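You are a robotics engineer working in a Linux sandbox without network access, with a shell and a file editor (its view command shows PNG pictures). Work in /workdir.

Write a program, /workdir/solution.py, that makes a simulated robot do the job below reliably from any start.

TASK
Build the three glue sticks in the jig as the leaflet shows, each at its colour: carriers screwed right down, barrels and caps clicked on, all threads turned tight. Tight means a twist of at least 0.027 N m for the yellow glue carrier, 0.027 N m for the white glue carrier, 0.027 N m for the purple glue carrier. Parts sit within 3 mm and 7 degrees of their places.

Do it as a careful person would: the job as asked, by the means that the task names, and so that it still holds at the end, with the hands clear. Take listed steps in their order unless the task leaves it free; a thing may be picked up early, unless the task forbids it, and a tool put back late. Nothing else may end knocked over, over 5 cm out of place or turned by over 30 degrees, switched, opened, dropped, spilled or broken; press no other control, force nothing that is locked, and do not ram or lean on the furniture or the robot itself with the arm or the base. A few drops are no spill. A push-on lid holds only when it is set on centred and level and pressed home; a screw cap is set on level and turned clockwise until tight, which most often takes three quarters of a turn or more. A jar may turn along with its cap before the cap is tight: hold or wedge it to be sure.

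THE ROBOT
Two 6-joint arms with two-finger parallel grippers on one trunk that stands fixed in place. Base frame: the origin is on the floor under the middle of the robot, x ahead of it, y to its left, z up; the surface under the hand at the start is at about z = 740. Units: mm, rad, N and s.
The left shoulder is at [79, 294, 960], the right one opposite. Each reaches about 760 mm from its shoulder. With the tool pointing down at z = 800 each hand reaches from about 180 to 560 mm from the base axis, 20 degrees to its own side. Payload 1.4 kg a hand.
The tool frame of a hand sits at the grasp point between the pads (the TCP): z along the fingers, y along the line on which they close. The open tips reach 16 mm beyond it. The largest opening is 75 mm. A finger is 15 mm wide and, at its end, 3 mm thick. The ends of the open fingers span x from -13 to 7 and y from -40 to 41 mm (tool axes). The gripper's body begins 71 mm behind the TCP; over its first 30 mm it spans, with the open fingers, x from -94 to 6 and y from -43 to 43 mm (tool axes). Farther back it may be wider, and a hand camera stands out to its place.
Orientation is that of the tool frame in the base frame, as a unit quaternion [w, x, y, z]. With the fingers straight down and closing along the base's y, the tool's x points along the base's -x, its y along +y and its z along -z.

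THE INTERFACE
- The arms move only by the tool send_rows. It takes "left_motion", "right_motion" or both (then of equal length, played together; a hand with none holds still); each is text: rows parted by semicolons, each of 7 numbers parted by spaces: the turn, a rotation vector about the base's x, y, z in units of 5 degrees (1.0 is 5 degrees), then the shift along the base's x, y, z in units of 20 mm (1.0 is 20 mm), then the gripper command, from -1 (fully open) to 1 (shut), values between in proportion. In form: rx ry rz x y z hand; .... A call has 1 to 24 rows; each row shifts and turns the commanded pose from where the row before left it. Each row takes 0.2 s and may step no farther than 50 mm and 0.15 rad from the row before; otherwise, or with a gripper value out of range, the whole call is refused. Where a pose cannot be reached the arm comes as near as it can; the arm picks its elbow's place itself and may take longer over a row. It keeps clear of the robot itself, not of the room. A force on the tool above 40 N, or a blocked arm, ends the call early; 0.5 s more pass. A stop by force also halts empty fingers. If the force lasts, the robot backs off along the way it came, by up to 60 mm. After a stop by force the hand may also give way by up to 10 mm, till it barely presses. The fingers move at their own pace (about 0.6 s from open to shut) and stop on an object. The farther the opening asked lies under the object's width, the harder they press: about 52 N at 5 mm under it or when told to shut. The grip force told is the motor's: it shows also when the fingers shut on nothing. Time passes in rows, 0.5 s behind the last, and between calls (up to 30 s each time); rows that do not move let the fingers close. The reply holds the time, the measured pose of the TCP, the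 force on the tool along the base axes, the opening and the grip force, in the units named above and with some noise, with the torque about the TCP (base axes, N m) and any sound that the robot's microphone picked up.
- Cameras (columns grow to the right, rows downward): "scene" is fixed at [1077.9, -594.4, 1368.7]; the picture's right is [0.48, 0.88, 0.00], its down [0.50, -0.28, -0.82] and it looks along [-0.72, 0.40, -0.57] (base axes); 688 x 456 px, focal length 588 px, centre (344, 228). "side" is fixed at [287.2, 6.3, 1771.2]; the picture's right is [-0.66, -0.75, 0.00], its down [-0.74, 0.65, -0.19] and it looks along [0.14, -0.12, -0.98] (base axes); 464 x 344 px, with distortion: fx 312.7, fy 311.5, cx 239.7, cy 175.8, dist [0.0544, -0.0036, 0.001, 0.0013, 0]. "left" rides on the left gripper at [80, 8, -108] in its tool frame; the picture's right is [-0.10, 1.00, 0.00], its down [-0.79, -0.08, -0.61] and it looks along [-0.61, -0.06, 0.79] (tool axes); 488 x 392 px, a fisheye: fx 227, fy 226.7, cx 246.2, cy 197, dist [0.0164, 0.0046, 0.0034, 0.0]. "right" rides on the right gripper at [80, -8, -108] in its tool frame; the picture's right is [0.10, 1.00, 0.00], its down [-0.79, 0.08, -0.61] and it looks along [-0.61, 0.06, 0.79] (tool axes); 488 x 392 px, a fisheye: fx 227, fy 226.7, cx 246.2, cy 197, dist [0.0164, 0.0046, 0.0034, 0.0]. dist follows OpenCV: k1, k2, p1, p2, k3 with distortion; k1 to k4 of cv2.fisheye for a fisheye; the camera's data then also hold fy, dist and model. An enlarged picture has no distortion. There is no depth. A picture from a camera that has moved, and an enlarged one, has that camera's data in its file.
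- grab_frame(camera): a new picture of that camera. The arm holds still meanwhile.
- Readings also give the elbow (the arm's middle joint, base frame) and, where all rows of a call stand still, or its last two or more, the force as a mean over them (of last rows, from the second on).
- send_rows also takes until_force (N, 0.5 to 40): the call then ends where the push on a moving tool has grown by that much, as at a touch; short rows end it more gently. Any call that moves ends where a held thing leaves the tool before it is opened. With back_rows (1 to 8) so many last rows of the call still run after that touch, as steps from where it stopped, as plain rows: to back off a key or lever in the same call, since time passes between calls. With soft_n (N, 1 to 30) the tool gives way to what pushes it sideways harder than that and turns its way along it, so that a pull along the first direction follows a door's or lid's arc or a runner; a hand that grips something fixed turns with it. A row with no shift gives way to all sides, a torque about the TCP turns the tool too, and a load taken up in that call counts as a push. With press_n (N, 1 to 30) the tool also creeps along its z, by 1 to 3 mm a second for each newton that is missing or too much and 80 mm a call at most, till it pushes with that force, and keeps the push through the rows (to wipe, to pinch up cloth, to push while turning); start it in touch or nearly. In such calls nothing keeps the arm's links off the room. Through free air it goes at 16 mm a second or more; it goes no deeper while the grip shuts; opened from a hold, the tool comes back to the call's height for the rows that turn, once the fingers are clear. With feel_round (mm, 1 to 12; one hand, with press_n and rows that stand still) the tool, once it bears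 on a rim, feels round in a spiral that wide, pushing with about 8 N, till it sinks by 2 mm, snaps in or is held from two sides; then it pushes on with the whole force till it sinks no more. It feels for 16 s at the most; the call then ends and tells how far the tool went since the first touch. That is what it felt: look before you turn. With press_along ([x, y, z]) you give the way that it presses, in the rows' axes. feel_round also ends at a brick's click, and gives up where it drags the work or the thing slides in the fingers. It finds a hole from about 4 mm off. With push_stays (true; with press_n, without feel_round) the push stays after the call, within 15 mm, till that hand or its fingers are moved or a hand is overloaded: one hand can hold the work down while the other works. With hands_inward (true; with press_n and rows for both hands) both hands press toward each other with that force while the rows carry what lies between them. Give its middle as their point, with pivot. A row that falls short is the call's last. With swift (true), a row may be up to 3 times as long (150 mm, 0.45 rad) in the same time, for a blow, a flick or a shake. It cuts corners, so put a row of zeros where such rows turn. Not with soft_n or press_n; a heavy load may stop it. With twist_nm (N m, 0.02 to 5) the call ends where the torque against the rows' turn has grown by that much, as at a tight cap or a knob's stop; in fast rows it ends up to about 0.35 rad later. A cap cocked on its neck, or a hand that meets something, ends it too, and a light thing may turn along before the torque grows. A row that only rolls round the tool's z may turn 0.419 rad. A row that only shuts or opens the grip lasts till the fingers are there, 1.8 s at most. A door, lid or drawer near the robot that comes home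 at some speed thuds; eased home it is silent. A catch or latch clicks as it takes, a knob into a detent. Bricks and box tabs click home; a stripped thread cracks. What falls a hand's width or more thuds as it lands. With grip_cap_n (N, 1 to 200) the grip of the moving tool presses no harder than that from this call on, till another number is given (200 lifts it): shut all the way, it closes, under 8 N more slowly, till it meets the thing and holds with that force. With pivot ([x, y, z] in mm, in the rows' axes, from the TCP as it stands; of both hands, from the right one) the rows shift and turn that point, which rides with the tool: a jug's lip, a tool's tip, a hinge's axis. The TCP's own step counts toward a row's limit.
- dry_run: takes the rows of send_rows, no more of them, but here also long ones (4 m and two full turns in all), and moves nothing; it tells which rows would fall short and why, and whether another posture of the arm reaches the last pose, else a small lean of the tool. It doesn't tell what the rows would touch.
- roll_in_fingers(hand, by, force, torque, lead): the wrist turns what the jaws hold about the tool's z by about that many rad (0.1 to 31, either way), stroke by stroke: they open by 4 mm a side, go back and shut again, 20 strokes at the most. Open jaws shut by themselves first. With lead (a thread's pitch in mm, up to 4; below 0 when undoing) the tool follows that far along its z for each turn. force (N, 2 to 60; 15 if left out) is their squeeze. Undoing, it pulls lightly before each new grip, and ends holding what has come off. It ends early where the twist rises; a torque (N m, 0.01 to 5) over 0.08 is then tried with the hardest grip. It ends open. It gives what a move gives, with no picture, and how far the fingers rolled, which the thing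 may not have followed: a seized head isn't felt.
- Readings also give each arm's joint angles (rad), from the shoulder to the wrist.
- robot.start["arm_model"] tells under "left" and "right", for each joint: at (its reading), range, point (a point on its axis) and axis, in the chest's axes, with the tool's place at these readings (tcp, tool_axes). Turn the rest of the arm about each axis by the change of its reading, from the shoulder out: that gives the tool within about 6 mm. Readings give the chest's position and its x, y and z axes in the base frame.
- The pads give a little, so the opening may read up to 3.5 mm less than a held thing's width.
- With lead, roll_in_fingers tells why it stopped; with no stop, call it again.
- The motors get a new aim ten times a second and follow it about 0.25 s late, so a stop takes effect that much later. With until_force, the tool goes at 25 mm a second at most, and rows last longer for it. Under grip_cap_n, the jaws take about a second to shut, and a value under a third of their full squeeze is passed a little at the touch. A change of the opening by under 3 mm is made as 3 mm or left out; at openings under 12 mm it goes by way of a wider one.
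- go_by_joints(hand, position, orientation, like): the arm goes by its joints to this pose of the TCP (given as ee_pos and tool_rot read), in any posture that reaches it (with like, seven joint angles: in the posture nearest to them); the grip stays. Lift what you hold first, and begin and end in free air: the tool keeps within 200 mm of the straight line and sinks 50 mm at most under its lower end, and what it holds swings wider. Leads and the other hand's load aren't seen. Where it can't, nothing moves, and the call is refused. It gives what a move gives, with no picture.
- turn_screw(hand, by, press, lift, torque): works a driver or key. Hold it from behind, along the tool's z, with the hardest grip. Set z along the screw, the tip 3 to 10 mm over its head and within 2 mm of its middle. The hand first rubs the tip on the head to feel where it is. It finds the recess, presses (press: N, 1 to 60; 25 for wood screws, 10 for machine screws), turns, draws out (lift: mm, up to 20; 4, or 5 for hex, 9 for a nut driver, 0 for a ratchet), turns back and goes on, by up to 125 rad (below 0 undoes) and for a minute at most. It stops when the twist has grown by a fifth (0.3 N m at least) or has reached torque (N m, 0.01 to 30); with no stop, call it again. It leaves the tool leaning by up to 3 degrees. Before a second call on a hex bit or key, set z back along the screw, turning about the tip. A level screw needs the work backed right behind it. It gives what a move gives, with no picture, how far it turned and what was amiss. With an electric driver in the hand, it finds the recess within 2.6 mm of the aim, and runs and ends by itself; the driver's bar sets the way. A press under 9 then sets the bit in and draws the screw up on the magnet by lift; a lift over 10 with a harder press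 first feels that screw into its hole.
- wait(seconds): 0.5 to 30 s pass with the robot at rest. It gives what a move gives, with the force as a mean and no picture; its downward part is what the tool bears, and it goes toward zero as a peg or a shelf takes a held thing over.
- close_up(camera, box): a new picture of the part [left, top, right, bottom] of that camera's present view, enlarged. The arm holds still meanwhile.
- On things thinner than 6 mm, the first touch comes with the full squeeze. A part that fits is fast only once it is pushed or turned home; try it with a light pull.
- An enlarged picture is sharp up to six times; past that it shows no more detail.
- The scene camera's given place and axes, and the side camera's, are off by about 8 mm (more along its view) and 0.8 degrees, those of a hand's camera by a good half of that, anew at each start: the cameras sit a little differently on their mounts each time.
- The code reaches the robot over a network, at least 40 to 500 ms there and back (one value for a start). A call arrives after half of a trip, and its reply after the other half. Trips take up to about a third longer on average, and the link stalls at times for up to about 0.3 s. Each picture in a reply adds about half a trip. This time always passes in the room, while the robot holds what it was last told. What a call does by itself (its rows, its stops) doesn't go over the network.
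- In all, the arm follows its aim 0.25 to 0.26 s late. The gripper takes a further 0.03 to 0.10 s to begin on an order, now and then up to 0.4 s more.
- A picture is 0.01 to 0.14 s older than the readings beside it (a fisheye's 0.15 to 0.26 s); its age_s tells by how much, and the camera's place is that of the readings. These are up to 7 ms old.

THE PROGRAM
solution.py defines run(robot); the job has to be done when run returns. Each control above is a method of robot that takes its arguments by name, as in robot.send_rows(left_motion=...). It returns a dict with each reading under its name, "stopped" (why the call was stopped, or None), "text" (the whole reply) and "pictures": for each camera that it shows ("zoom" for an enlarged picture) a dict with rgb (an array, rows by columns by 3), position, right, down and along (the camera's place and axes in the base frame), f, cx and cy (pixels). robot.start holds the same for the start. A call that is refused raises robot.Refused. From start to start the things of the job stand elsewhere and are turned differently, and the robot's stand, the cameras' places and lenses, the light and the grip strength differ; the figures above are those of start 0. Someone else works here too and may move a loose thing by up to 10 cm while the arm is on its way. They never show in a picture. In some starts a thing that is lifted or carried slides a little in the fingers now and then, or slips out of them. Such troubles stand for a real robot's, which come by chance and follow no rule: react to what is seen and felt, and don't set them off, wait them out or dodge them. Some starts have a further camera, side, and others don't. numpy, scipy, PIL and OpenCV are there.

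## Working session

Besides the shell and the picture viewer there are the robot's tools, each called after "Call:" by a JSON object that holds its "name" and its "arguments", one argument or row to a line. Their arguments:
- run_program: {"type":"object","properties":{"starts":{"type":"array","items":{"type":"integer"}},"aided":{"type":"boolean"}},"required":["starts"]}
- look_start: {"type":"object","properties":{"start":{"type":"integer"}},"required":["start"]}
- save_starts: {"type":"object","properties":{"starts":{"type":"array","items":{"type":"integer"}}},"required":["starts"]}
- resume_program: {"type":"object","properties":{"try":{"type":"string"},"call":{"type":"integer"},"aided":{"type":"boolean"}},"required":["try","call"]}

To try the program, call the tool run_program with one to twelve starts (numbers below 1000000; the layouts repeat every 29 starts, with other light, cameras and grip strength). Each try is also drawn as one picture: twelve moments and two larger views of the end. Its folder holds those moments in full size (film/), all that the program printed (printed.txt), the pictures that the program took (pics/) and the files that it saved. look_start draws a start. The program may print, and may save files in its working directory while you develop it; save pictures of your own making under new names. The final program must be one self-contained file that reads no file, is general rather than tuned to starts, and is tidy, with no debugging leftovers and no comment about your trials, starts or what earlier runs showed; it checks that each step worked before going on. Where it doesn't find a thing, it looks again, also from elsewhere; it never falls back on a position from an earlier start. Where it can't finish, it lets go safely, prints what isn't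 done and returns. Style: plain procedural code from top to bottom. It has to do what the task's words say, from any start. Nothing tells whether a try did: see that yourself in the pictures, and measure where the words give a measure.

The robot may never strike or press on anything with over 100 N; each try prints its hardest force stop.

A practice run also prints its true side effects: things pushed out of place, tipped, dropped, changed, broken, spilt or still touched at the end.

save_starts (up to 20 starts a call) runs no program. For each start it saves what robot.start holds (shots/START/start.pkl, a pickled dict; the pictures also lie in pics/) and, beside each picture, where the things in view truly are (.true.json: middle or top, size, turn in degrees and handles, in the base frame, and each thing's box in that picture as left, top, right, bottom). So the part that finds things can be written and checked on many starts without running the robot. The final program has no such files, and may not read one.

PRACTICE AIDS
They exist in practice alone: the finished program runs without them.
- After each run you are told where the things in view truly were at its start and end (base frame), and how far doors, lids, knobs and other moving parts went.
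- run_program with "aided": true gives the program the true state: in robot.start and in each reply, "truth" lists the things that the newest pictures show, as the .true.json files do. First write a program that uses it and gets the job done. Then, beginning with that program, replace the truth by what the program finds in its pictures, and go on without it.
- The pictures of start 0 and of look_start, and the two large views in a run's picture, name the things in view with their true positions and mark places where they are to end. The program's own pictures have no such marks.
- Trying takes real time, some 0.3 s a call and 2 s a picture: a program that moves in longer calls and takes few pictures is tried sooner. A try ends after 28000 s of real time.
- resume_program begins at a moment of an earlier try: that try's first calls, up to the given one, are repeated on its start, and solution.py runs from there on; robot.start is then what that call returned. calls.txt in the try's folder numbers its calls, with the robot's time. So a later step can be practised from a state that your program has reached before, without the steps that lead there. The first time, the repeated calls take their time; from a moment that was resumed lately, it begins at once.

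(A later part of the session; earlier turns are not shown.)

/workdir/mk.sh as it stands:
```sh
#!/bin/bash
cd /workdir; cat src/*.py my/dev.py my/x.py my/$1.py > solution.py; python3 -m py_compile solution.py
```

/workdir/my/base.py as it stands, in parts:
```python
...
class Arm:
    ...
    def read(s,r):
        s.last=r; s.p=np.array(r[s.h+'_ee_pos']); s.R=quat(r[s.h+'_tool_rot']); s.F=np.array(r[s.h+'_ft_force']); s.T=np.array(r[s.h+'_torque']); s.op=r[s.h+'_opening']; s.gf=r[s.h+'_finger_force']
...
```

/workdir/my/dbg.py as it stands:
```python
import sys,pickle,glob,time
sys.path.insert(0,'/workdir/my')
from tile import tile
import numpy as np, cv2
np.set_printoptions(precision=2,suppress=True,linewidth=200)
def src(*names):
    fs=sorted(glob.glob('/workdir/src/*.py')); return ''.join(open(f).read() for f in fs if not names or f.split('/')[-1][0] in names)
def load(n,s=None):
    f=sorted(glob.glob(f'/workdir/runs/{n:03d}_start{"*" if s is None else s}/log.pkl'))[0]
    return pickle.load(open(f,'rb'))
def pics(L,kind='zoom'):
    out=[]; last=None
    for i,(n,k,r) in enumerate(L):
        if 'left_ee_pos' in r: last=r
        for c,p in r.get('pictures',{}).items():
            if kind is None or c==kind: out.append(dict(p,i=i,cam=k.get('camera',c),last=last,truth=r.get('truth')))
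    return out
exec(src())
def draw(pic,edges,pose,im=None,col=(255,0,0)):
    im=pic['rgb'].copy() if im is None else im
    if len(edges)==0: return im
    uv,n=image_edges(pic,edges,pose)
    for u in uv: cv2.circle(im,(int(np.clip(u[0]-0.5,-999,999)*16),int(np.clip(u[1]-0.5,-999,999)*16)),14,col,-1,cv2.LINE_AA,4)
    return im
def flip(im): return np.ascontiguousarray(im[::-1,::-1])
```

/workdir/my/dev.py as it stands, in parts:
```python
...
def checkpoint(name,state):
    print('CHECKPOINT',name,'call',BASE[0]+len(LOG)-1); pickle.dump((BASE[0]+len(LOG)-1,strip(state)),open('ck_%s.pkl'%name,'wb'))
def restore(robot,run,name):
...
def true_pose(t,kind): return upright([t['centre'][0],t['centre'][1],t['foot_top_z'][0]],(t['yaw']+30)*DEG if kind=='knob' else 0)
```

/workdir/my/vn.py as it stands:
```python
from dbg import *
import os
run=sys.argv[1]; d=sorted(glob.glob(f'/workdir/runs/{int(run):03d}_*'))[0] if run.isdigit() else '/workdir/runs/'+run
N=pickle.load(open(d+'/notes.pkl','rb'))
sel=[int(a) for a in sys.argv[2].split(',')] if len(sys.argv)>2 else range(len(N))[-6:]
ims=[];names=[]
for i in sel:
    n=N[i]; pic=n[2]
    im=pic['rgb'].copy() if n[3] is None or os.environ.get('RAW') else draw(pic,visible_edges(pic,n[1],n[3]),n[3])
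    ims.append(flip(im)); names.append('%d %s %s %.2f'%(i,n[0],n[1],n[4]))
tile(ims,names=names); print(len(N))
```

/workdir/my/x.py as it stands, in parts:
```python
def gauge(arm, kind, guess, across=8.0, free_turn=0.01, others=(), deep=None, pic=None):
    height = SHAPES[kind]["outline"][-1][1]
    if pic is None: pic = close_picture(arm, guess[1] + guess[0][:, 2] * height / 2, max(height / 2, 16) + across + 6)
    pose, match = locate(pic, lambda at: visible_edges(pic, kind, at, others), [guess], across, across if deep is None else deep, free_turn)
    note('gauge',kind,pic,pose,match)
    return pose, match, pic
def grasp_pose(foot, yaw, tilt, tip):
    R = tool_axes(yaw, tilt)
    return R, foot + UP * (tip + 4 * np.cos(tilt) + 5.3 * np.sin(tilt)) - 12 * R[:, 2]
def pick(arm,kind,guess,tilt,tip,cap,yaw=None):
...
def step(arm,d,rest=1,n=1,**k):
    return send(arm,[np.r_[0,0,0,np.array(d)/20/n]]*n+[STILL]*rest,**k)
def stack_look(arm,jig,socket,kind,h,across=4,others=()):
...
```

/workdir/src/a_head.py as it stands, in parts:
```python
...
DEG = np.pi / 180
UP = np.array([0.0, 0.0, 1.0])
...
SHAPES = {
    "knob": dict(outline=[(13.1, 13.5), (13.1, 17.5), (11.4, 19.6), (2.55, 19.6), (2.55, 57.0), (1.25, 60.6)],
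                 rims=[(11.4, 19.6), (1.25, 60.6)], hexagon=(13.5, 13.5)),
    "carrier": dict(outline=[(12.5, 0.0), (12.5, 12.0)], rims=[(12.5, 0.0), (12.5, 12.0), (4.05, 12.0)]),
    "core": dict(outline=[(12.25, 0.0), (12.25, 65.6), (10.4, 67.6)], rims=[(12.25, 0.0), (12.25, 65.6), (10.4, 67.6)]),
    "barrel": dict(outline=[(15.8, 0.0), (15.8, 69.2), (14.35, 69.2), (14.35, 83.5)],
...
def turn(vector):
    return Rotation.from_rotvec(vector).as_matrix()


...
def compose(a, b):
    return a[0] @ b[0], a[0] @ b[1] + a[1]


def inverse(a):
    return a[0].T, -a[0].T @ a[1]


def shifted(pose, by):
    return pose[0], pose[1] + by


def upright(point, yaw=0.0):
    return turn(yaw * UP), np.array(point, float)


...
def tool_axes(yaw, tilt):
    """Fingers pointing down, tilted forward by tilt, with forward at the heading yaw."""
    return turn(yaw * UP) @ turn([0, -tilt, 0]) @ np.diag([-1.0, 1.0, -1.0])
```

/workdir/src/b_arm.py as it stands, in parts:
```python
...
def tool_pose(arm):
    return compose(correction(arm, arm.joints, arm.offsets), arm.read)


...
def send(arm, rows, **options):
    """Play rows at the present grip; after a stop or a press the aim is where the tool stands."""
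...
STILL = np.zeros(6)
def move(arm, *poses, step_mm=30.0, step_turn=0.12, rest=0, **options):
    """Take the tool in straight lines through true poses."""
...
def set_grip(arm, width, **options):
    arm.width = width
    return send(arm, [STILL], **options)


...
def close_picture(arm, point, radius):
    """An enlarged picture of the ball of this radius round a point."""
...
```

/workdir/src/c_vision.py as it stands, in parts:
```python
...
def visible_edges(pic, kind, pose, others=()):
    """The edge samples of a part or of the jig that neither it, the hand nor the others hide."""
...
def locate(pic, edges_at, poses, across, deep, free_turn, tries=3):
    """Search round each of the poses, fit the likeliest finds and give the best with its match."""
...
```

```bash
cd /workdir; d=$(ls -d runs/* | tail -1); echo $d; cat $d/out.txt
```

```text
runs/015_start3
   LOOK carrier rel [ 3.02  0.25 41.19] [0.03 0.03] on axis 42.32 m 0.91 0.81 0.19 base [ 512.23 -302.9   751.56] tool [ 3.75 -0.09 18.98]
[(-120, False), (-100, np.True_), (-80, np.True_), (-60, np.True_), (-40, np.True_), (-20, np.True_), (0, np.True_), (20, np.True_), (40, np.True_), (60, np.True_), (80, np.True_), (100, np.True_), (120, False)]
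  [2 115s] send_rows r {} [518.0, -299.2, 813.6] F [-5.4, -0.3, 2.3] T [-0.03, -0.03, 0.02] op 23.9 10.3  
   LOOK carrier rel [ 2.22 -2.07 40.23] [0.52 0.14] on axis 40.80 m 0.97 0.90 0.14 base [ 512.72 -302.13  752.17] tool [ 3.85 -0.12 19.6 ]
  [4 116s] send_rows r {} [518.3, -298.4, 815.0] F [-4.5, -1.0, 1.1] T [-0.05, -0.01, 0.01] op 23.9 10.5  
  [5 117s] send_rows r {} [517.1, -297.7, 813.8] F [1.1, 0.2, -0.4] T [-0.04, -0.02, 0.01] op 35.8 0.1  
   LOOK carrier rel [ 1.97 -1.63 40.52] [-0.04 -0.2 ] on axis 42.37 m 0.95 0.88 0.45 base [ 512.79 -301.79  752.96] tool [ 2.08  0.42 17.97]
  [7 123s] send_rows r {} [521.2, -301.0, 816.2] F [-1.2, 0.9, 1.2] T [0.0, 0.08, -0.06] op 35.8 0.1  
   LOOK carrier rel [ 1.25  2.42 40.76] [-0.79  0.49] on axis 40.66 m 0.96 0.84 0.17 base [ 512.9  -303.13  752.61] tool [ 4.21 -1.31 22.12]
  [9 125s] send_rows r {'grip_cap_n': 15} [520.7, -300.8, 815.0] F [2.0, 0.2, 0.6] T [0.02, -0.08, 0.1] op 23.8 13.9  
  [10 130s] send_rows r {} [517.7, -298.2, 811.3] F [-3.6, -1.5, 2.4] T [0.0, 0.03, 0.04] op 23.8 13.6  
   LOOK carrier rel [ 2.42 -2.27 38.41] [0.78 0.56] on axis 38.05 m 0.97 0.86 0.19 base [ 512.75 -301.91  752.42] tool [ 3.3  -0.14 20.27]
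  [12 131s] send_rows r {} [517.7, -298.1, 812.2] F [1.9, 0.4, 1.1] T [-0.01, 0.0, 0.03] op 23.8 13.7  
  [13 132s] send_rows r {} [515.4, -298.2, 810.3] F [0.2, -0.7, -1.6] T [-0.04, -0.03, -0.02] op 35.6 0.2  
   LOOK carrier rel [ 2.09 -1.62 38.76] [-0.23 -0.06] on axis 38.85 m 0.97 0.83 0.20 base [ 512.7  -302.92  753.32] tool [ 0.02  1.26 18.35]
  [15 138s] send_rows r {} [520.8, -301.5, 812.4] F [-1.0, -0.1, 1.0] T [-0.05, 0.0, -0.03] op 35.6 0.0  
   LOOK carrier rel [ 1.79  2.35 38.7 ] [-0.34 -0.24] on axis 38.75 m 0.96 0.85 0.22 base [ 512.66 -302.37  752.52] tool [ 2.72 -0.59 20.28]
  [17 139s] send_rows r {'grip_cap_n': 15} [520.4, -301.6, 812.3] F [3.7, -0.6, 2.5] T [-0.01, 0.05, -0.01] op 23.4 14.4  
  [18 145s] send_rows r {} [516.9, -297.8, 809.2] F [2.2, 0.0, 6.2] T [-0.01, 0.04, 0.01] op 23.4 14.9  
   LOOK carrier rel [ 2.11 -1.88 36.72] [0.62 0.5 ] on axis 36.10 m 0.98 0.89 0.13 base [ 512.41 -302.3   751.79] tool [ 2.5  -0.31 20.64]
  [20 146s] send_rows r {} [517.3, -297.2, 810.0] F [-5.5, -1.3, 1.6] T [-0.02, -0.01, 0.04] op 23.4 15.2  
  [21 147s] send_rows r {} [517.3, -297.3, 809.7] F [-2.8, -0.5, 1.3] T [-0.02, 0.0, 0.04] op 36.4 0.0  
   LOOK carrier rel [ 1.7  -1.67 37.06] [0.37 0.96] on axis 37.05 m 0.97 0.80 0.22 base [ 512.57 -302.19  752.49] tool [ 1.77 -0.57 19.63]
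  [23 152s] send_rows r {} [519.8, -301.0, 809.6] F [-2.9, 0.2, -0.1] T [-0.04, 0.02, -0.01] op 36.4 0.0  
   LOOK carrier rel [ 1.6   2.09 36.95] [-0.76  0.56] on axis 37.55 m 0.94 0.83 0.17 base [ 512.44 -303.15  753.07] tool [ 2.73 -2.12 18.7 ]
  [25 154s] send_rows r {'grip_cap_n': 15} [521.1, -301.6, 809.3] F [-2.9, 0.1, -0.4] T [0.0, -0.05, 0.0] op 23.6 9.4  
  [26 159s] send_rows r {} [517.8, -298.2, 805.8] F [-3.4, -0.7, -0.6] T [0.02, -0.05, 0.04] op 23.6 9.5  
   LOOK carrier rel [ 2.35 -2.52 35.52] [0.73 0.57] on axis 35.93 m 0.95 0.77 0.12 base [ 512.7  -301.97  752.63] tool [ 2.28  0.   16.75]
  [28 160s] send_rows r {} [517.8, -297.7, 807.2] F [-1.8, -1.2, 0.8] T [0.02, -0.05, 0.06] op 23.6 9.1  
  [29 161s] send_rows r {} [517.3, -297.3, 807.6] F [2.4, -0.9, -0.3] T [-0.04, -0.01, 0.0] op 36.5 0.0  
   LOOK carrier rel [ 2.07 -2.07 34.83] [-0.18  0.01] on axis 35.42 m 0.96 0.80 0.23 base [ 512.95 -301.56  753.13] tool [ 1.64 -0.03 18.6 ]
  [31 167s] send_rows r {} [520.0, -301.5, 807.9] F [-3.8, 0.7, -0.1] T [-0.01, -0.02, -0.03] op 36.5 0.0  
   LOOK carrier rel [ 1.37  1.9  35.34] [-0.72  0.88] on axis 37.20 m 0.95 0.77 0.45 base [ 512.68 -302.53  753.27] tool [ 1.79 -1.49 17.4 ]
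  [33 169s] send_rows r {'grip_cap_n': 15} [520.5, -301.8, 808.1] F [-1.8, 0.2, 0.0] T [-0.04, -0.04, -0.04] op 23.8 12.3  
  [34 174s] send_rows r {} [517.4, -297.4, 805.7] F [-3.7, 0.8, 1.4] T [0.05, -0.04, 0.0] op 23.8 12.8  
   LOOK carrier rel [ 2.35 -2.07 32.87] [-0.41  0.03] on axis 32.75 m 0.96 0.74 0.16 base [ 512.63 -301.78  752.37] tool [ 2.57 -0.26 19.65]
  [36 175s] send_rows r {} [517.3, -297.8, 805.9] F [2.4, -0.1, 1.5] T [0.03, -0.01, 0.05] op 23.8 12.3  
  [37 176s] send_rows r {} [515.7, -298.0, 804.3] F [2.3, -0.2, -0.9] T [-0.03, 0.01, 0.02] op 35.6 0.0  
   LOOK carrier rel [ 1.93 -1.82 33.25] [0.47 0.48] on axis 35.03 m 0.97 0.82 0.38 base [ 512.74 -302.78  753.01] tool [-0.26  0.73 16.44]
  [39 182s] send_rows r {} [521.0, -301.5, 808.6] F [-0.5, 0.3, -0.4] T [0.0, 0.01, 0.01] op 35.6 0.1  
   LOOK carrier rel [ 1.5   2.24 33.14] [-0.55  0.6 ] on axis 33.92 m 0.92 0.75 0.23 base [ 512.49 -303.03  753.04] tool [ 3.59 -0.88 20.95]
  [41 184s] send_rows r {'grip_cap_n': 15} [521.1, -301.5, 808.3] F [-0.1, 0.5, 0.4] T [-0.03, -0.01, -0.01] op 23.8 13.8  
CHECKPOINT five call 147
```

```bash
cd /workdir; cat > my/e9.py <<'EOF'
def body(robot):
    arm,jig,T,axis,h=restore(robot,'015_start3','five')
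    robot.say=True
    tilt=15*DEG
    def at(yaw,h): return grasp_pose(axis+UP*h,yaw*DEG,tilt,2.5)
    h=37.0; y0=48
    t0=time.time()
    for i in range(5):
        move(arm,*[at(y,h-1.0-7*(y0-y)/360) for y in range(y0,-81,-8)],rest=1,step_turn=0.149)
        h-=7*(y0+80)/360
        set_grip(arm,36)
        stack_look(arm,jig,0,'carrier',h-3.7)
        y0=80
        move(arm,*[at(y,h) for y in range(-80,81,8)],rest=2,step_turn=0.149)
        stack_look(arm,jig,0,'carrier',h-3.7)
        set_grip(arm,0,grip_cap_n=6)
        print('h',h,time.time()-t0)
    checkpoint('low',(arm,jig,T,axis,h))
    for y in range(72,-81,-8):
        move(arm,at(y,max(19.6,h-7*(y0-y)/360)-1),rest=1,step_turn=0.149)
    set_grip(arm,36)
    stack_look(arm,jig,0,'carrier',16)
EOF
./mk.sh e9
```

```text
(no output)
```

Call:
{"name": "resume_program", "arguments": {
  "try": "015_start3",
  "call": 147,
  "aided": true
}}

```text
start 3: the program ran to its end; ended at 271 s after 52 calls; force stops 0; side effects: none; picture: runs/016_start3/film.png
truly, at the start (base frame, mm): yellow twist knob middle [465.0, 26.0, 774.0], turned -74.0 degrees; yellow glue core middle [562.0, -24.0, 778.0], turned -74.0 degrees; white twist knob middle [485.0, -46.0, 774.0], turned -74.0 degrees; white glue core middle [521.0, 121.0, 778.0], turned -74.0 degrees; purple twist knob middle [444.0, 98.0, 774.0], turned -74.0 degrees; purple glue core middle [541.0, 49.0, 778.0], turned -74.0 degrees; yellow glue carrier middle [409.0, -68.0, 750.0], turned -74.0 degrees; yellow stick barrel middle [521.0, -604.0, 786.0], turned -107.0 degrees; yellow sample cap middle [389.0, -643.0, 758.0], turned -107.0 degrees; white glue carrier middle [388.0, 4.0, 750.0], turned -74.0 degrees; white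 stick barrel middle [542.0, -533.0, 786.0], turned -107.0 degrees; white sample cap middle [432.0, -499.0, 758.0], turned -107.0 degrees; purple glue carrier middle [367.0, 76.0, 750.0], turned -74.0 degrees; purple stick barrel middle [499.0, -676.0, 786.0], turned -107.0 degrees; purple sample cap middle [411.0, -571.0, 758.0], turned -107.0 degrees; kitting tray middle [465.0, 26.0, 745.0], turned -74.0 degrees
truly, at the end (base frame, mm): yellow twist knob middle [466.0, 26.0, 774.0], turned -73.0 degrees; yellow glue core middle [564.0, -24.0, 778.0], turned -73.0 degrees; white twist knob middle [520.0, -300.0, 783.0], turned -94.0 degrees; white glue core middle [521.0, 120.0, 778.0], turned -73.0 degrees; purple twist knob middle [445.0, 97.0, 774.0], turned -73.0 degrees; purple glue core middle [543.0, 48.0, 778.0], turned -73.0 degrees; yellow stick barrel middle [521.0, -604.0, 786.0], turned -107.0 degrees; yellow sample cap middle [389.0, -643.0, 758.0], turned -107.0 degrees; white glue carrier middle [520.0, -300.0, 778.0], turned 61.0 degrees; white stick barrel middle [542.0, -533.0, 786.0], turned -107.0 degrees; white sample cap middle [432.0, -499.0, 758.0], turned -107.0 degrees; purple glue carrier middle [368.0, 75.0, 750.0], turned -73.0 degrees; purple stick barrel middle [499.0, -676.0, 786.0], turned -107.0 degrees; purple sample cap middle [411.0, -571.0, 758.0], turned -107.0 degrees; leaflet middle [802.0, -369.0, 873.0], turned -103.0 degrees; kitting tray middle [463.0, -587.0, 745.0], turned -107.0 degrees
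```

```bash
cd /workdir; d=$(ls -d runs/* | tail -1); echo $d; cat $d/out.txt
```

```text
runs/016_start3
  [1 188s] send_rows r {} [517.7, -296.6, 804.8] F [-5.0, -1.3, 1.8] T [0.01, -0.02, 0.03] op 23.8 14.0  
  [2 189s] send_rows r {} [517.8, -296.4, 804.9] F [-3.0, 0.2, 1.0] T [-0.01, -0.01, -0.01] op 35.6 0.0  
   LOOK carrier rel [ 0.92 -2.85 30.32] [ 0.67 -0.09] on axis 30.58 m 0.94 0.79 0.22 base [ 512.36 -302.88  752.28] tool [ 2.55 -0.4  21.59]
  [4 194s] send_rows r {} [522.8, -301.5, 806.1] F [-3.7, 0.0, 0.2] T [-0.01, -0.02, -0.02] op 35.6 0.0  
   LOOK carrier rel [ 0.33  2.53 30.66] [-0.63  0.75] on axis 30.94 m 0.87 0.83 0.30 base [ 511.93 -302.99  752.96] tool [ 3.38  0.31 21.71]
  [6 196s] send_rows r {'grip_cap_n': 6} [522.7, -300.8, 805.8] F [-3.8, 0.7, -0.6] T [-0.01, -0.04, 0.0] op 23.6 5.1  
h 34.51111111111111 13.630712270736694
  [7 201s] send_rows r {} [517.7, -296.3, 802.0] F [2.8, -0.4, 2.5] T [-0.02, 0.05, 0.04] op 23.6 5.2  
  [8 202s] send_rows r {} [517.9, -296.1, 802.5] F [-3.8, 0.4, 0.3] T [-0.04, -0.03, 0.0] op 35.6 0.1  
   LOOK carrier rel [ 0.76 -2.49 27.58] [ 0.87 -0.36] on axis 28.27 m 0.97 0.72 0.29 base [ 512.38 -302.25  752.56] tool [ 2.6  -0.32 21.52]
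  [10 208s] send_rows r {} [522.6, -302.3, 802.5] F [-3.8, 1.3, 0.6] T [-0.01, 0.0, 0.01] op 35.6 0.0  
   LOOK carrier rel [ 0.35  2.74 27.44] [-0.77  0.68] on axis 26.82 m 0.87 0.80 0.18 base [ 512.28 -302.97  752.53] tool [ 2.67  0.31 22.7 ]
  [12 210s] send_rows r {'grip_cap_n': 6} [522.4, -301.7, 802.2] F [1.1, -0.5, 0.0] T [0.03, -0.01, -0.03] op 23.9 7.8  
h 31.400000000000002 31.436259746551514
  [13 215s] send_rows r {} [517.5, -295.6, 799.3] F [-3.5, -0.3, -0.4] T [0.01, -0.03, 0.04] op 23.9 8.1  
  [14 216s] send_rows r {} [517.6, -295.4, 798.9] F [-3.7, -1.6, 0.7] T [-0.05, -0.01, 0.0] op 35.8 0.0  
   LOOK carrier rel [ 0.71 -2.37 24.59] [0.88 0.09] on axis 24.86 m 0.97 0.83 0.18 base [ 512.34 -302.62  752.62] tool [ 1.4  -0.3  21.35]
  [16 221s] send_rows r {} [521.7, -300.1, 800.0] F [-2.8, 0.4, -0.3] T [0.01, 0.01, -0.02] op 35.8 0.0  
   LOOK carrier rel [ 0.24  2.71 24.38] [-0.96  0.13] on axis 24.63 m 0.91 0.83 0.25 base [ 512.18 -301.37  752.69] tool [ 3.27 -0.47 22.32]
  [18 224s] send_rows r {'grip_cap_n': 6} [522.2, -300.3, 799.9] F [7.4, -0.1, 1.9] T [0.0, 0.04, -0.01] op 24.1 7.4  
h 28.28888888888889 48.13348150253296
  [19 229s] send_rows r {} [517.5, -296.2, 796.5] F [-4.2, -1.3, 0.1] T [-0.01, 0.01, 0.02] op 24.1 7.7  
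  [20 230s] send_rows r {} [517.5, -296.2, 796.4] F [-2.4, -0.3, -0.3] T [-0.03, 0.0, -0.01] op 36.2 0.1  
   LOOK carrier rel [ 0.88 -2.66 21.17] [0.74 0.21] on axis 20.71 m 0.99 0.76 0.29 base [ 512.3  -302.35  752.5 ] tool [ 2.74 -0.2  22.82]
  [22 235s] send_rows r {} [522.7, -301.5, 798.1] F [0.2, -0.5, 0.6] T [-0.02, -0.01, 0.03] op 36.2 0.0  
   LOOK carrier rel [ 0.31  2.29 21.63] [-0.91  0.54] on axis 21.41 m 0.94 0.76 0.24 base [ 512.09 -302.88  752.85] tool [ 3.76 -0.13 23.32]
  [24 237s] send_rows r {'grip_cap_n': 6} [522.3, -301.3, 797.9] F [-2.3, 0.7, -0.6] T [-0.02, -0.05, -0.01] op 23.8 3.4  
h 25.17777777777778 63.295639514923096
  [25 242s] send_rows r {} [517.6, -295.9, 792.8] F [-4.6, -0.7, 1.0] T [0.02, -0.03, 0.01] op 23.6 5.6  
  [26 243s] send_rows r {} [517.8, -295.2, 792.9] F [-0.8, -1.2, 1.6] T [-0.04, 0.0, -0.02] op 35.6 0.1  
   LOOK carrier rel [ 0.74 -2.54 18.25] [ 0.74 -0.48] on axis 18.19 m 0.96 0.74 0.18 base [ 512.28 -301.79  752.29] tool [ 2.24 -0.36 22.09]
  [28 249s] send_rows r {} [521.4, -300.4, 795.1] F [-3.8, -0.5, 0.3] T [0.0, -0.03, -0.03] op 35.6 0.1  
   LOOK carrier rel [ 0.27  2.54 18.21] [-0.68  0.96] on axis 17.81 m 0.95 0.74 0.18 base [ 512.04 -302.6   752.61] tool [ 4.38 -0.87 23.88]
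  [30 251s] send_rows r {'grip_cap_n': 6} [521.9, -300.3, 794.4] F [-2.0, 0.3, 0.5] T [-0.01, -0.01, 0.03] op 23.9 7.6  
h 22.06666666666667 78.6997172832489
CHECKPOINT low call 177
  [31 252s] send_rows r {} [522.3, -300.4, 793.6] F [6.6, -0.1, 1.0] T [0.0, 0.1, 0.05] op 23.9 7.4  
  [32 253s] send_rows r {} [522.0, -300.2, 793.3] F [4.0, -0.2, -0.2] T [0.03, 0.01, 0.07] op 23.9 8.0  
  [33 254s] send_rows r {} [521.6, -300.4, 793.5] F [5.3, -0.1, -0.6] T [0.07, 0.03, 0.0] op 23.9 8.0  
  [34 255s] send_rows r {} [521.2, -300.7, 793.1] F [-0.9, -0.5, 0.1] T [0.01, 0.08, 0.06] op 23.9 7.1  
  [35 256s] send_rows r {} [521.0, -300.4, 793.3] F [5.3, -0.8, 0.0] T [0.05, 0.0, 0.02] op 23.9 7.5  
  [36 256s] send_rows r {} [520.4, -301.1, 793.0] F [4.3, -1.3, 1.6] T [0.01, 0.08, 0.06] op 23.9 7.5  
  [37 258s] send_rows r {} [520.0, -301.3, 792.8] F [3.9, -0.7, 0.7] T [-0.02, 0.04, 0.04] op 23.9 7.3  
  [38 258s] send_rows r {} [519.2, -301.4, 792.6] F [-1.0, 0.9, 0.2] T [-0.05, -0.07, 0.05] op 23.6 5.9  
  [39 259s] send_rows r {} [519.9, -300.8, 792.2] F [3.6, 0.0, 0.8] T [0.05, 0.03, 0.12] op 23.8 7.4  
  [40 260s] send_rows r {} [518.7, -300.2, 792.4] F [4.3, -0.3, 1.3] T [-0.06, 0.0, 0.11] op 23.9 8.4  
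  [41 261s] send_rows r {} [517.6, -299.8, 792.2] F [1.9, 0.2, 0.8] T [-0.03, 0.02, 0.09] op 23.9 7.8  
  [42 262s] send_rows r {} [518.5, -299.5, 792.1] F [-2.0, -0.9, -0.2] T [0.02, -0.03, 0.11] op 23.6 5.6  
  [43 263s] send_rows r {} [519.0, -299.5, 792.1] F [3.5, 0.4, 1.3] T [-0.05, 0.01, 0.16] op 23.9 7.8  
  [44 264s] send_rows r {} [517.9, -299.1, 791.9] F [-2.9, -0.8, 0.8] T [-0.02, -0.04, 0.13] op 24.1 8.3  
  [45 265s] send_rows r {} [516.5, -298.0, 791.9] F [-3.3, 0.5, 0.4] T [-0.03, 0.01, 0.07] op 23.9 7.4  
  [46 266s] send_rows r {} [516.1, -297.6, 791.8] F [-7.2, -1.3, 0.2] T [0.03, -0.03, 0.17] op 23.8 6.5  
  [47 267s] send_rows r {} [516.7, -296.9, 791.7] F [-3.7, -0.6, 0.7] T [0.06, -0.02, 0.11] op 23.9 7.6  
  [48 268s] send_rows r {} [516.4, -295.9, 791.4] F [-1.6, -0.5, 0.2] T [0.03, -0.03, 0.11] op 24.1 8.2  
  [49 269s] send_rows r {} [517.2, -296.1, 791.0] F [-6.7, -1.4, 1.6] T [-0.05, -0.08, 0.05] op 23.8 6.1  
  [50 270s] send_rows r {} [517.6, -296.1, 791.1] F [-3.4, -0.8, 0.7] T [0.0, -0.07, 0.14] op 23.8 6.2  
  [51 271s] send_rows r {} [517.7, -295.6, 791.1] F [-2.5, -0.1, 0.6] T [-0.05, -0.01, 0.06] op 35.6 0.0  
   LOOK carrier rel [ 0.8  -3.07 16.74] [-0.5   0.12] on axis 17.29 m 0.97 0.77 0.25 base [ 512.32 -301.78  752.46] tool [ 2.7  -0.33 21.15]
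```

```bash
cd /workdir; cat > my/e10.py <<'EOF'
def body(robot):
    arm,jig,T,axis,h=restore(robot,'016_start3','low')
    tilt=15*DEG
    def at(yaw,h): return grasp_pose(axis+UP*h,yaw*DEG,tilt,2.5)
    def stroke(y0,y1,h):
        ts=[]
        for y in range(y0,y1-1,-8):
            r=move(arm,at(y,h),rest=1,step_turn=0.149); ts.append(r['right_torque'][2])
        print('squeeze',arm.squeeze,arm.opening,'T',ts,'mean %.3f'%np.mean(ts[len(ts)//2:]))
    stroke(72,-24,19.5)
    for cap in (2,3,4,5,10,15,25,45):
        set_grip(arm,36)
        move(arm,*[at(y,19.8) for y in range(-24,49,8)],rest=2,step_turn=0.149)
        set_grip(arm,0,grip_cap_n=cap)
        print('cap',cap); stroke(40,-24,19.5)
    set_grip(arm,36)
    stack_look(arm,jig,0,'carrier',16)
EOF
./mk.sh e10
```

```text
(no output)
```

Call:
{"name": "resume_program", "arguments": {
  "try": "016_start3",
  "call": 177,
  "aided": true
}}

```text
start 3: the program ran to its end; ended at 382 s after 111 calls; force stops 0; side effects: none; picture: runs/017_start3/film.png
truly, at the start (base frame, mm): yellow twist knob middle [465.0, 26.0, 774.0], turned -74.0 degrees; yellow glue core middle [562.0, -24.0, 778.0], turned -74.0 degrees; white twist knob middle [485.0, -46.0, 774.0], turned -74.0 degrees; white glue core middle [521.0, 121.0, 778.0], turned -74.0 degrees; purple twist knob middle [444.0, 98.0, 774.0], turned -74.0 degrees; purple glue core middle [541.0, 49.0, 778.0], turned -74.0 degrees; yellow glue carrier middle [409.0, -68.0, 750.0], turned -74.0 degrees; yellow stick barrel middle [521.0, -604.0, 786.0], turned -107.0 degrees; yellow sample cap middle [389.0, -643.0, 758.0], turned -107.0 degrees; white glue carrier middle [388.0, 4.0, 750.0], turned -74.0 degrees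; white stick barrel middle [542.0, -533.0, 786.0], turned -107.0 degrees; white sample cap middle [432.0, -499.0, 758.0], turned -107.0 degrees; purple glue carrier middle [367.0, 76.0, 750.0], turned -74.0 degrees; purple stick barrel middle [499.0, -676.0, 786.0], turned -107.0 degrees; purple sample cap middle [411.0, -571.0, 758.0], turned -107.0 degrees; kitting tray middle [465.0, 26.0, 745.0], turned -74.0 degrees
truly, at the end (base frame, mm): yellow twist knob middle [466.0, 26.0, 774.0], turned -73.0 degrees; yellow glue core middle [564.0, -24.0, 778.0], turned -73.0 degrees; white twist knob middle [520.0, -300.0, 783.0], turned -93.0 degrees; white glue core middle [521.0, 120.0, 778.0], turned -73.0 degrees; purple twist knob middle [445.0, 97.0, 774.0], turned -73.0 degrees; purple glue core middle [543.0, 48.0, 778.0], turned -73.0 degrees; yellow stick barrel middle [521.0, -604.0, 786.0], turned -107.0 degrees; yellow sample cap middle [389.0, -643.0, 758.0], turned -107.0 degrees; white glue carrier middle [520.0, -300.0, 778.0], turned 61.0 degrees; white stick barrel middle [542.0, -533.0, 786.0], turned -107.0 degrees; white sample cap middle [432.0, -499.0, 758.0], turned -107.0 degrees; purple glue carrier middle [368.0, 75.0, 750.0], turned -73.0 degrees; purple stick barrel middle [499.0, -676.0, 786.0], turned -107.0 degrees; purple sample cap middle [411.0, -571.0, 758.0], turned -107.0 degrees; leaflet middle [802.0, -369.0, 873.0], turned -103.0 degrees; kitting tray middle [463.0, -587.0, 745.0], turned -107.0 degrees
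```

```bash
cd /workdir; d=$(ls -d runs/* | tail -1); echo $d; cat $d/out.txt
```

```text
runs/017_start3
squeeze 7.4 23.9 T [0.03, 0.05, -0.03, 0.08, 0.08, 0.11, 0.1, 0.07, 0.18, 0.1, 0.13, 0.09, 0.14] mean 0.116
cap 2
squeeze 4.1 24.1 T [0.11, 0.07, 0.04, 0.03, 0.08, 0.09, 0.03, 0.05, 0.08] mean 0.066
cap 3
squeeze 4.9 23.9 T [0.1, 0.14, 0.09, 0.03, 0.08, 0.06, 0.12, 0.04, 0.11] mean 0.082
cap 4
squeeze 6.1 23.9 T [0.06, 0.12, 0.11, 0.02, 0.1, 0.13, 0.07, 0.05, 0.11] mean 0.092
cap 5
squeeze 5.4 23.9 T [0.07, 0.14, 0.14, 0.07, 0.09, 0.12, 0.1, 0.07, 0.11] mean 0.098
cap 10
squeeze 10.5 23.8 T [0.26, 0.18, 0.13, 0.09, 0.18, 0.16, 0.07, 0.13, 0.2] mean 0.148
cap 15
squeeze 15.2 23.6 T [0.19, 0.18, 0.12, 0.12, 0.22, 0.21, 0.12, 0.16, 0.23] mean 0.188
cap 25
squeeze 22.3 23.2 T [0.28, 0.3, 0.2, 0.17, 0.4, 0.27, 0.22, 0.24, 0.35] mean 0.296
cap 45
squeeze 41.9 23.0 T [0.38, 0.53, 0.38, 0.25, 0.53, 0.59, 0.36, 0.37, 0.54] mean 0.478
   LOOK carrier rel [ 2.56 -0.82 17.17] [-0.42  0.66] on axis 17.33 m 0.95 0.70 0.29 base [ 512.78 -302.39  752.71] tool [ 2.69 -1.23 21.3 ]
```

```bash
cd /workdir; cat >> my/x.py <<'EOF'
def rel_look(arm,jig,socket,kind,held,h,oth=()):
    H=SHAPES[kind]['outline'][-1][1]
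    base=compose(jig,upright([0,socket,0]))
    pic=close_picture(arm,base[1]+UP*((h+H)/2-8),(h+H)/2+20)
    c,m,_=gauge(arm,kind,compose(pic['tool'],held),3,0.1,pic=pic)
    others=[('knob',base),(kind,c)]+[(k,shifted(base,UP*z)) for k,z in oth]
    j2,m2=locate(pic,lambda at:visible_edges(pic,'jig',at,others),[jig],6,6,0.005)
    base=compose(j2,upright([0,socket,0])); held=compose(inverse(pic['tool']),c)
    print('   REL',kind,c[1]-base[1],'lean',np.degrees(c[0][:2,2]),'m %.2f %.2f'%(m,m2),'base',base[1],'held',held[1])
    return base,c,held
def hold_at(arm,held,yaw,foot):
    R=tool_axes(yaw,0); a=R@held[0][:,2]; R=turn(np.cross(a,UP)/max(np.linalg.norm(np.cross(a,UP)),1e-9)*np.arccos(a[2]))@R
    return R,foot-R@held[1]
def views(arm,jig,kind,h,oth=()):
    for yaw,tilt,up in ((0,15,15),(60,15,25),(-60,15,25),(0,35,20)):
        H=SHAPES[kind]['outline'][-1][1]
        move(arm,*[grasp_pose(jig[1]+UP*(h+H),yaw*DEG,tilt*DEG,up)],rest=2)
        stack_look(arm,jig,0,kind,h,others=oth)
EOF
cat > my/e11.py <<'EOF'
def body(robot):
    arm,jig,T,axis,h=restore(robot,'016_start3','low')
    tilt=15*DEG
    def at(yaw,h): return grasp_pose(axis+UP*h,yaw*DEG,tilt,2.5)
    move(arm,*[at(y,19.5) for y in range(72,-25,-8)],rest=2,step_turn=0.149)
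    robot.say=True
    set_grip(arm,55); step(arm,[0,0,70],n=3)
    held,y=pick(arm,'core',true_pose(T['white glue core'],'core'),38*DEG,40,15)
    move(arm,hold_at(arm,held,0,jig[1]+UP*90),hold_at(arm,held,0,jig[1]+UP*66),rest=2)
    base,c,held=rel_look(arm,jig,0,'core',held,66,[('carrier',20)])
    move(arm,hold_at(arm,held,0,base[1]+UP*64),rest=2)
    base,c,held=rel_look(arm,jig,0,'core',held,64,[('carrier',20)])
    checkpoint('core_over',(arm,jig,T,held))
    for i in range(14):
        r=step(arm,[0,0,-3])
        if i%3==2: base,c,held=rel_look(arm,jig,0,'core',held,64-3*i,[('carrier',20)])
        if arm.read[1][2]-arm.aim[1][2]>3.5 or r['stopped']: break
    base,c,held=rel_look(arm,jig,0,'core',held,64-3*i,[('carrier',20)])
    step(arm,[0,0,3])
    set_grip(arm,50); step(arm,[0,0,50],n=3)
    views(arm,jig,'core',32,[('carrier',20)])
    checkpoint('core_on',(arm,jig,T))
EOF
./mk.sh e11
```

```text
(no output)
```

Call:
{"name": "resume_program", "arguments": {
  "try": "016_start3",
  "call": 177,
  "aided": true
}}

```text
start 3: the program ran to its end; ended at 308 s after 45 calls; force stops 0; side effects: none; picture: runs/018_start3/film.png
truly, at the start (base frame, mm): yellow twist knob middle [465.0, 26.0, 774.0], turned -74.0 degrees; yellow glue core middle [562.0, -24.0, 778.0], turned -74.0 degrees; white twist knob middle [485.0, -46.0, 774.0], turned -74.0 degrees; white glue core middle [521.0, 121.0, 778.0], turned -74.0 degrees; purple twist knob middle [444.0, 98.0, 774.0], turned -74.0 degrees; purple glue core middle [541.0, 49.0, 778.0], turned -74.0 degrees; yellow glue carrier middle [409.0, -68.0, 750.0], turned -74.0 degrees; yellow stick barrel middle [521.0, -604.0, 786.0], turned -107.0 degrees; yellow sample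 cap middle [389.0, -643.0, 758.0], turned -107.0 degrees; white glue carrier middle [388.0, 4.0, 750.0], turned -74.0 degrees; white stick barrel middle [542.0, -533.0, 786.0], turned -107.0 degrees; white sample cap middle [432.0, -499.0, 758.0], turned -107.0 degrees; purple glue carrier middle [367.0, 76.0, 750.0], turned -74.0 degrees; purple stick barrel middle [499.0, -676.0, 786.0], turned -107.0 degrees; purple sample cap middle [411.0, -571.0, 758.0], turned -107.0 degrees; kitting tray middle [465.0, 26.0, 745.0], turned -74.0 degrees
truly, at the end (base frame, mm): yellow twist knob middle [466.0, 26.0, 774.0], turned -73.0 degrees; yellow glue core middle [564.0, -24.0, 778.0], turned -73.0 degrees; white twist knob middle [520.0, -300.0, 783.0], turned -89.0 degrees; white glue core middle [520.0, -300.0, 818.0], turned -114.0 degrees; purple twist knob middle [445.0, 97.0, 774.0], turned -73.0 degrees; purple glue core middle [543.0, 48.0, 778.0], turned -73.0 degrees; yellow stick barrel middle [521.0, -604.0, 786.0], turned -107.0 degrees; yellow sample cap middle [389.0, -643.0, 758.0], turned -107.0 degrees; white glue carrier middle [520.0, -300.0, 778.0], turned 65.0 degrees; white stick barrel middle [542.0, -533.0, 786.0], turned -107.0 degrees; white sample cap middle [432.0, -499.0, 758.0], turned -107.0 degrees; purple glue carrier middle [368.0, 75.0, 750.0], turned -73.0 degrees; purple stick barrel middle [499.0, -676.0, 786.0], turned -107.0 degrees; purple sample cap middle [411.0, -571.0, 758.0], turned -107.0 degrees; leaflet middle [802.0, -369.0, 873.0], turned -103.0 degrees; kitting tray middle [463.0, -587.0, 745.0], turned -107.0 degrees
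```

```bash
cd /workdir; d=$(ls -d runs/* | tail -1); echo $d; cat $d/out.txt; cd my; python3 vn.py $(basename $d) 0,1,4,8,11,13
```

```text
runs/018_start3
  [2 255s] send_rows r {} [516.8, -298.5, 791.9] F [0.1, -0.7, 1.0] T [0.0, 0.03, 0.04] op 55.1 0.0  
  [3 257s] send_rows r {} [515.3, -298.4, 858.3] F [-0.8, 0.2, -1.8] T [0.01, -0.04, 0.02] op 55.1 0.0  
  [4 261s] send_rows r {} [518.8, 124.1, 842.6] F [2.2, 2.6, 0.2] T [-0.07, 0.06, -0.02] op 55.1 0.0  
see core [518.57 121.49 748.51] rot [ 0.73  0.26 -0.  ] 0.9379310344827586
  [6 262s] send_rows r {} [516.0, 123.7, 819.3] F [2.0, 2.2, 0.1] T [-0.02, 0.03, 0.01] op 55.1 0.1  
see core [517.42 122.64 749.62] rot [0.91 0.16 0.  ] 0.972027972027972
  [8 264s] send_rows r {} [515.0, 124.2, 810.2] F [2.3, 1.7, 0.6] T [-0.02, 0.04, -0.02] op 55.1 0.1  
  [9 267s] send_rows r {'grip_cap_n': 15} [515.4, 124.4, 810.6] F [-1.9, -1.5, 1.4] T [0.01, 0.02, 0.01] op 23.8 9.5  
  [10 268s] send_rows r {} [515.5, 124.4, 810.6] F [-1.5, -1.8, -0.4] T [0.0, 0.01, 0.01] op 23.8 9.7  
  [11 270s] send_rows r {} [516.1, 126.5, 899.7] F [-4.2, -3.1, -1.4] T [0.0, -0.03, 0.01] op 23.8 9.2  
lifted [517.33 125.37 839.09] rot [ 0.44 -0.41 -1.99] 0.9732142857142857 held [28.93 -0.26 49.5 ] 23.8 9.2
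  [13 275s] send_rows r {} [512.6, -301.1, 879.8] F [-3.2, -0.4, -0.6] T [-0.01, -0.06, 0.03] op 23.8 9.7  
   REL core [-2.54 -0.47 66.01] lean [ 0.39 -0.19] m 0.95 0.94 base [ 513.86 -301.74  752.69] held [28.95 -0.23 49.53]
  [15 276s] send_rows r {} [512.9, -300.0, 878.3] F [-3.1, 0.0, -1.0] T [-0.03, 0.02, -0.02] op 23.8 9.8  
   REL core [-2.34  0.26 64.41] lean [ 0.55 -0.23] m 0.96 0.93 base [ 513.85 -301.16  752.7 ] held [28.97 -0.2  49.49]
CHECKPOINT core_over call 193
  [17 278s] send_rows r {} [512.9, -299.3, 876.2] F [-0.2, 0.0, 1.3] T [0.02, 0.05, 0.02] op 23.8 9.9  
  [18 279s] send_rows r {} [512.8, -299.8, 873.5] F [0.3, 0.1, 0.9] T [-0.05, 0.04, -0.02] op 23.8 9.0  
  [19 280s] send_rows r {} [513.0, -300.2, 869.8] F [0.3, -0.2, 0.8] T [0.01, 0.03, -0.03] op 23.8 9.7  
   REL core [-1.96  1.32 56.14] lean [ 0.54 -0.19] m 0.95 0.94 base [ 513.66 -302.85  752.74] held [28.91 -0.22 49.57]
  [21 281s] send_rows r {} [512.7, -299.3, 867.9] F [-0.4, 0.2, 0.4] T [0.01, 0.0, 0.04] op 23.8 9.8  
  [22 282s] send_rows r {} [513.6, -299.7, 864.7] F [-0.8, 1.2, 1.0] T [0.0, 0.02, 0.01] op 23.8 9.4  
  [23 283s] send_rows r {} [513.5, -299.9, 861.7] F [0.0, 0.3, 1.4] T [-0.01, 0.02, 0.03] op 23.8 9.8  
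   REL core [-1.52  1.31 48.  ] lean [ 0.34 -0.2 ] m 0.95 0.95 base [ 513.67 -302.5   752.72] held [28.89 -0.22 49.47]
  [25 284s] send_rows r {} [513.5, -299.7, 858.7] F [-0.3, -0.7, 0.3] T [0.01, 0.04, 0.04] op 23.8 9.4  
  [26 285s] send_rows r {} [513.6, -299.4, 854.3] F [-1.0, 0.3, 0.7] T [0.01, 0.02, 0.02] op 23.8 9.8  
  [27 286s] send_rows r {} [513.7, -299.0, 852.0] F [-0.4, 0.4, 1.4] T [0.04, -0.02, 0.02] op 23.8 9.2  
   REL core [-1.04  1.34 38.16] lean [ 0.41 -0.17] m 0.97 0.93 base [ 513.42 -301.64  752.76] held [28.92 -0.24 49.48]
  [29 288s] send_rows r {} [514.2, -298.7, 847.4] F [-2.2, -0.3, 0.8] T [0.02, 0.03, 0.01] op 23.8 9.9  
  [30 289s] send_rows r {} [514.2, -299.3, 846.0] F [1.3, -0.1, 1.2] T [-0.02, 0.08, 0.04] op 23.8 9.6  
  [31 290s] send_rows r {} [515.2, -298.9, 845.2] F [-2.3, -1.0, 5.4] T [0.02, 0.13, 0.04] op 23.8 9.1  
   REL core [ 0.83  1.02 32.24] lean [ 0.27 -0.05] m 0.89 0.94 base [ 512.94 -301.35  752.04] held [29.06 -0.24 49.38]
  [33 291s] send_rows r {} [517.7, -298.9, 845.2] F [-3.5, -0.6, 5.9] T [-0.03, 0.16, 0.04] op 23.8 9.1  
   REL core [ 1.84  0.77 32.62] lean [2.42 0.12] m 0.95 0.94 base [ 512.64 -301.15  751.76] held [31.26 -0.4  47.42]
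  [35 292s] send_rows r {} [517.7, -299.2, 845.8] F [-3.3, -0.1, 2.6] T [0.03, 0.02, 0.0] op 23.8 9.8  
  [36 293s] send_rows r {} [516.2, -298.6, 843.9] F [0.6, -0.1, 1.3] T [0.0, -0.04, -0.03] op 49.7 0.0  
  [37 295s] send_rows r {} [514.2, -300.3, 891.5] F [0.9, 0.0, -1.9] T [-0.01, -0.02, -0.03] op 49.7 0.0  
  [38 297s] send_rows r {} [518.4, -300.5, 886.7] F [-4.0, -0.1, -0.1] T [0.01, 0.02, 0.0] op 49.7 0.1  
   LOOK core rel [ 0.12  0.52 32.25] [-0.12 -0.03] on axis 32.47 m 0.99 0.92 0.85 base [ 513.52 -302.56  752.67] tool [23.43 -1.18 97.99]
  [40 300s] send_rows r {} [523.5, -301.8, 895.7] F [1.3, -0.5, 0.4] T [-0.04, 0.0, -0.02] op 49.7 0.1  
   LOOK core rel [ 0.26  0.15 31.94] [-0.05  0.09] on axis 32.48 m 0.99 0.91 0.92 base [ 512.98 -302.85  753.19] tool [ 26.71   0.85 106.08]
  [42 305s] send_rows r {} [519.5, -295.5, 896.7] F [-3.4, -0.3, -0.7] T [0.01, 0.01, 0.04] op 49.7 0.1  
   LOOK core rel [ 0.29  0.74 32.01] [-0.25  0.1 ] on axis 31.52 m 0.99 0.92 0.66 base [ 513.38 -303.55  752.76] tool [ 23.9   -3.91 109.25]
  [44 308s] send_rows r {} [515.3, -299.6, 892.0] F [3.2, 0.3, 0.0] T [-0.04, 0.05, 0.0] op 49.7 0.0  
   LOOK core rel [-0.96  0.44 32.54] [-0.05  0.23] on axis 32.25 m 0.93 0.90 0.87 base [ 513.84 -303.36  752.86] tool [53.54 -2.75 88.38]
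CHECKPOINT core_on call 222
14
```

View /workdir/my/a.png

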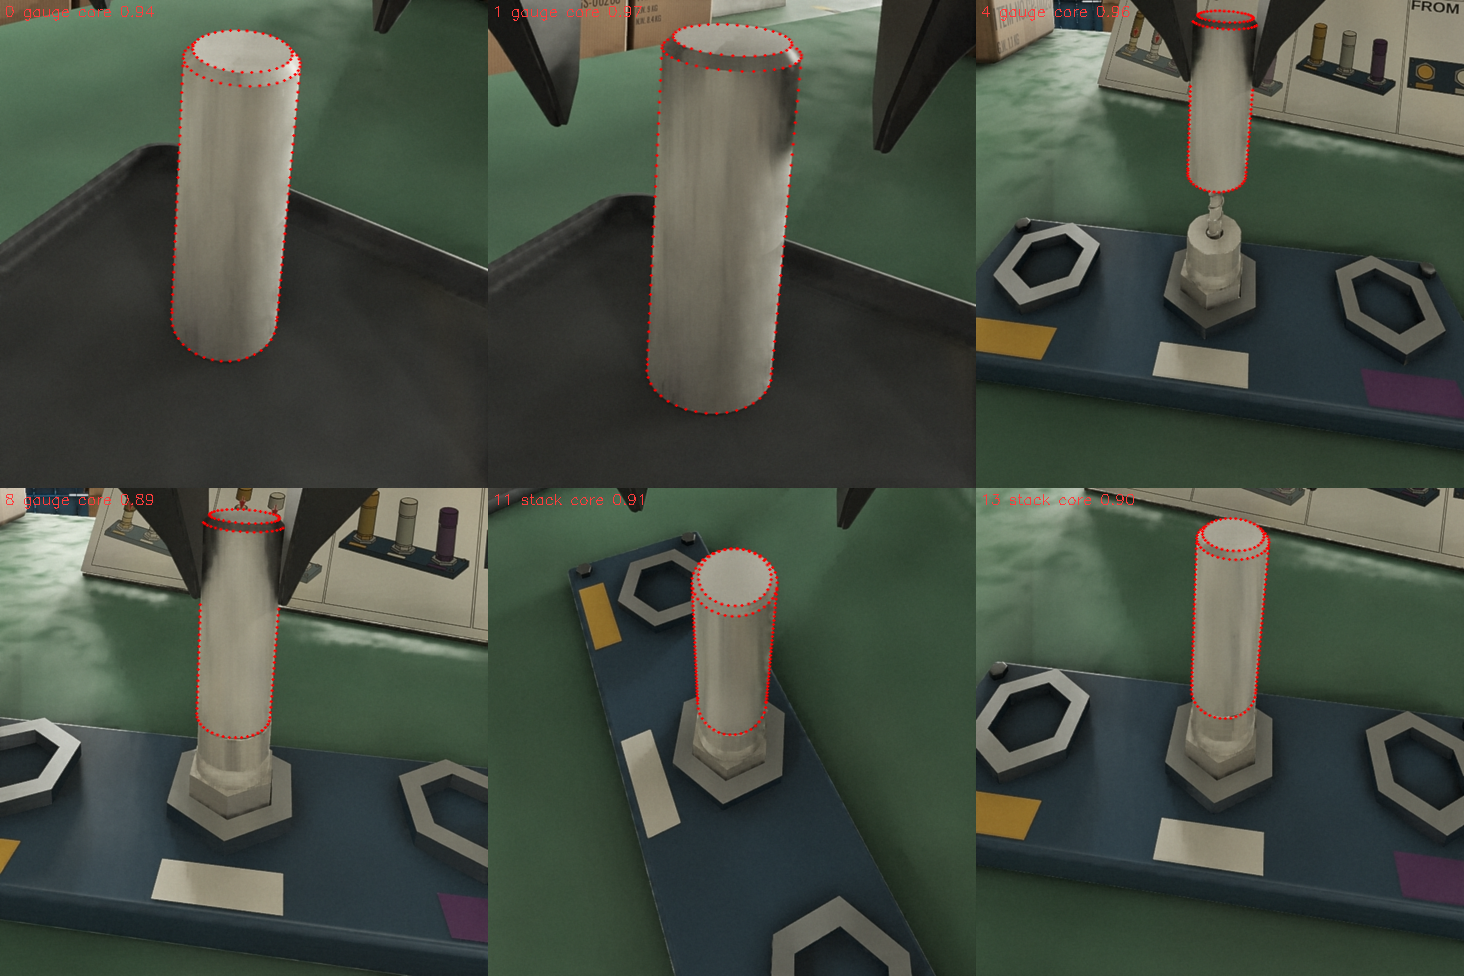

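```bash
cd /workdir; cat > my/e12.py <<'EOF'
def body(robot):
    arm,jig,T=restore(robot,'018_start3','core_on')
    robot.say=True
    held,y=pick(arm,'barrel',true_pose(T['white stick barrel'],'barrel'),22*DEG,42,30)
    oth=[('carrier',20),('core',32)]
    here=compose(tool_pose(arm),held)[1]
    move(arm,hold_at(arm,held,0,np.r_[here[:2]-[30,0],875]),hold_at(arm,held,0,jig[1]+UP*120),hold_at(arm,held,0,jig[1]+UP*106),rest=2)
    base,c,held=rel_look(arm,jig,0,'barrel',held,106,oth)
    step(arm,base[1]+UP*104-c[1],rest=2)
    base,c,held=rel_look(arm,jig,0,'barrel',held,104,oth)
    checkpoint('barrel_over',(arm,jig,T,held))
    for i in range(20):
        r=step(arm,[0,0,-6 if i<12 else -3])
        if i%3==2: base,c,held=rel_look(arm,jig,0,'barrel',held,c[1][2]-752-10,oth)
        if arm.read[1][2]-arm.aim[1][2]>3.5 or r['stopped']: break
    base,c,held=rel_look(arm,jig,0,'barrel',held,20,oth)
    checkpoint('barrel_touch',(arm,jig,T,held))
    for f in (8,12,16,20,25,30):
        r=send(arm,[STILL]*8,press_n=f,press_along=[0,0,-1])
        base,c,held=rel_look(arm,jig,0,'barrel',held,20,oth)
        if 'click' in r['text']: break
    checkpoint('barrel_on',(arm,jig,T,held))
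EOF
./mk.sh e12
```

```text
(no output)
```

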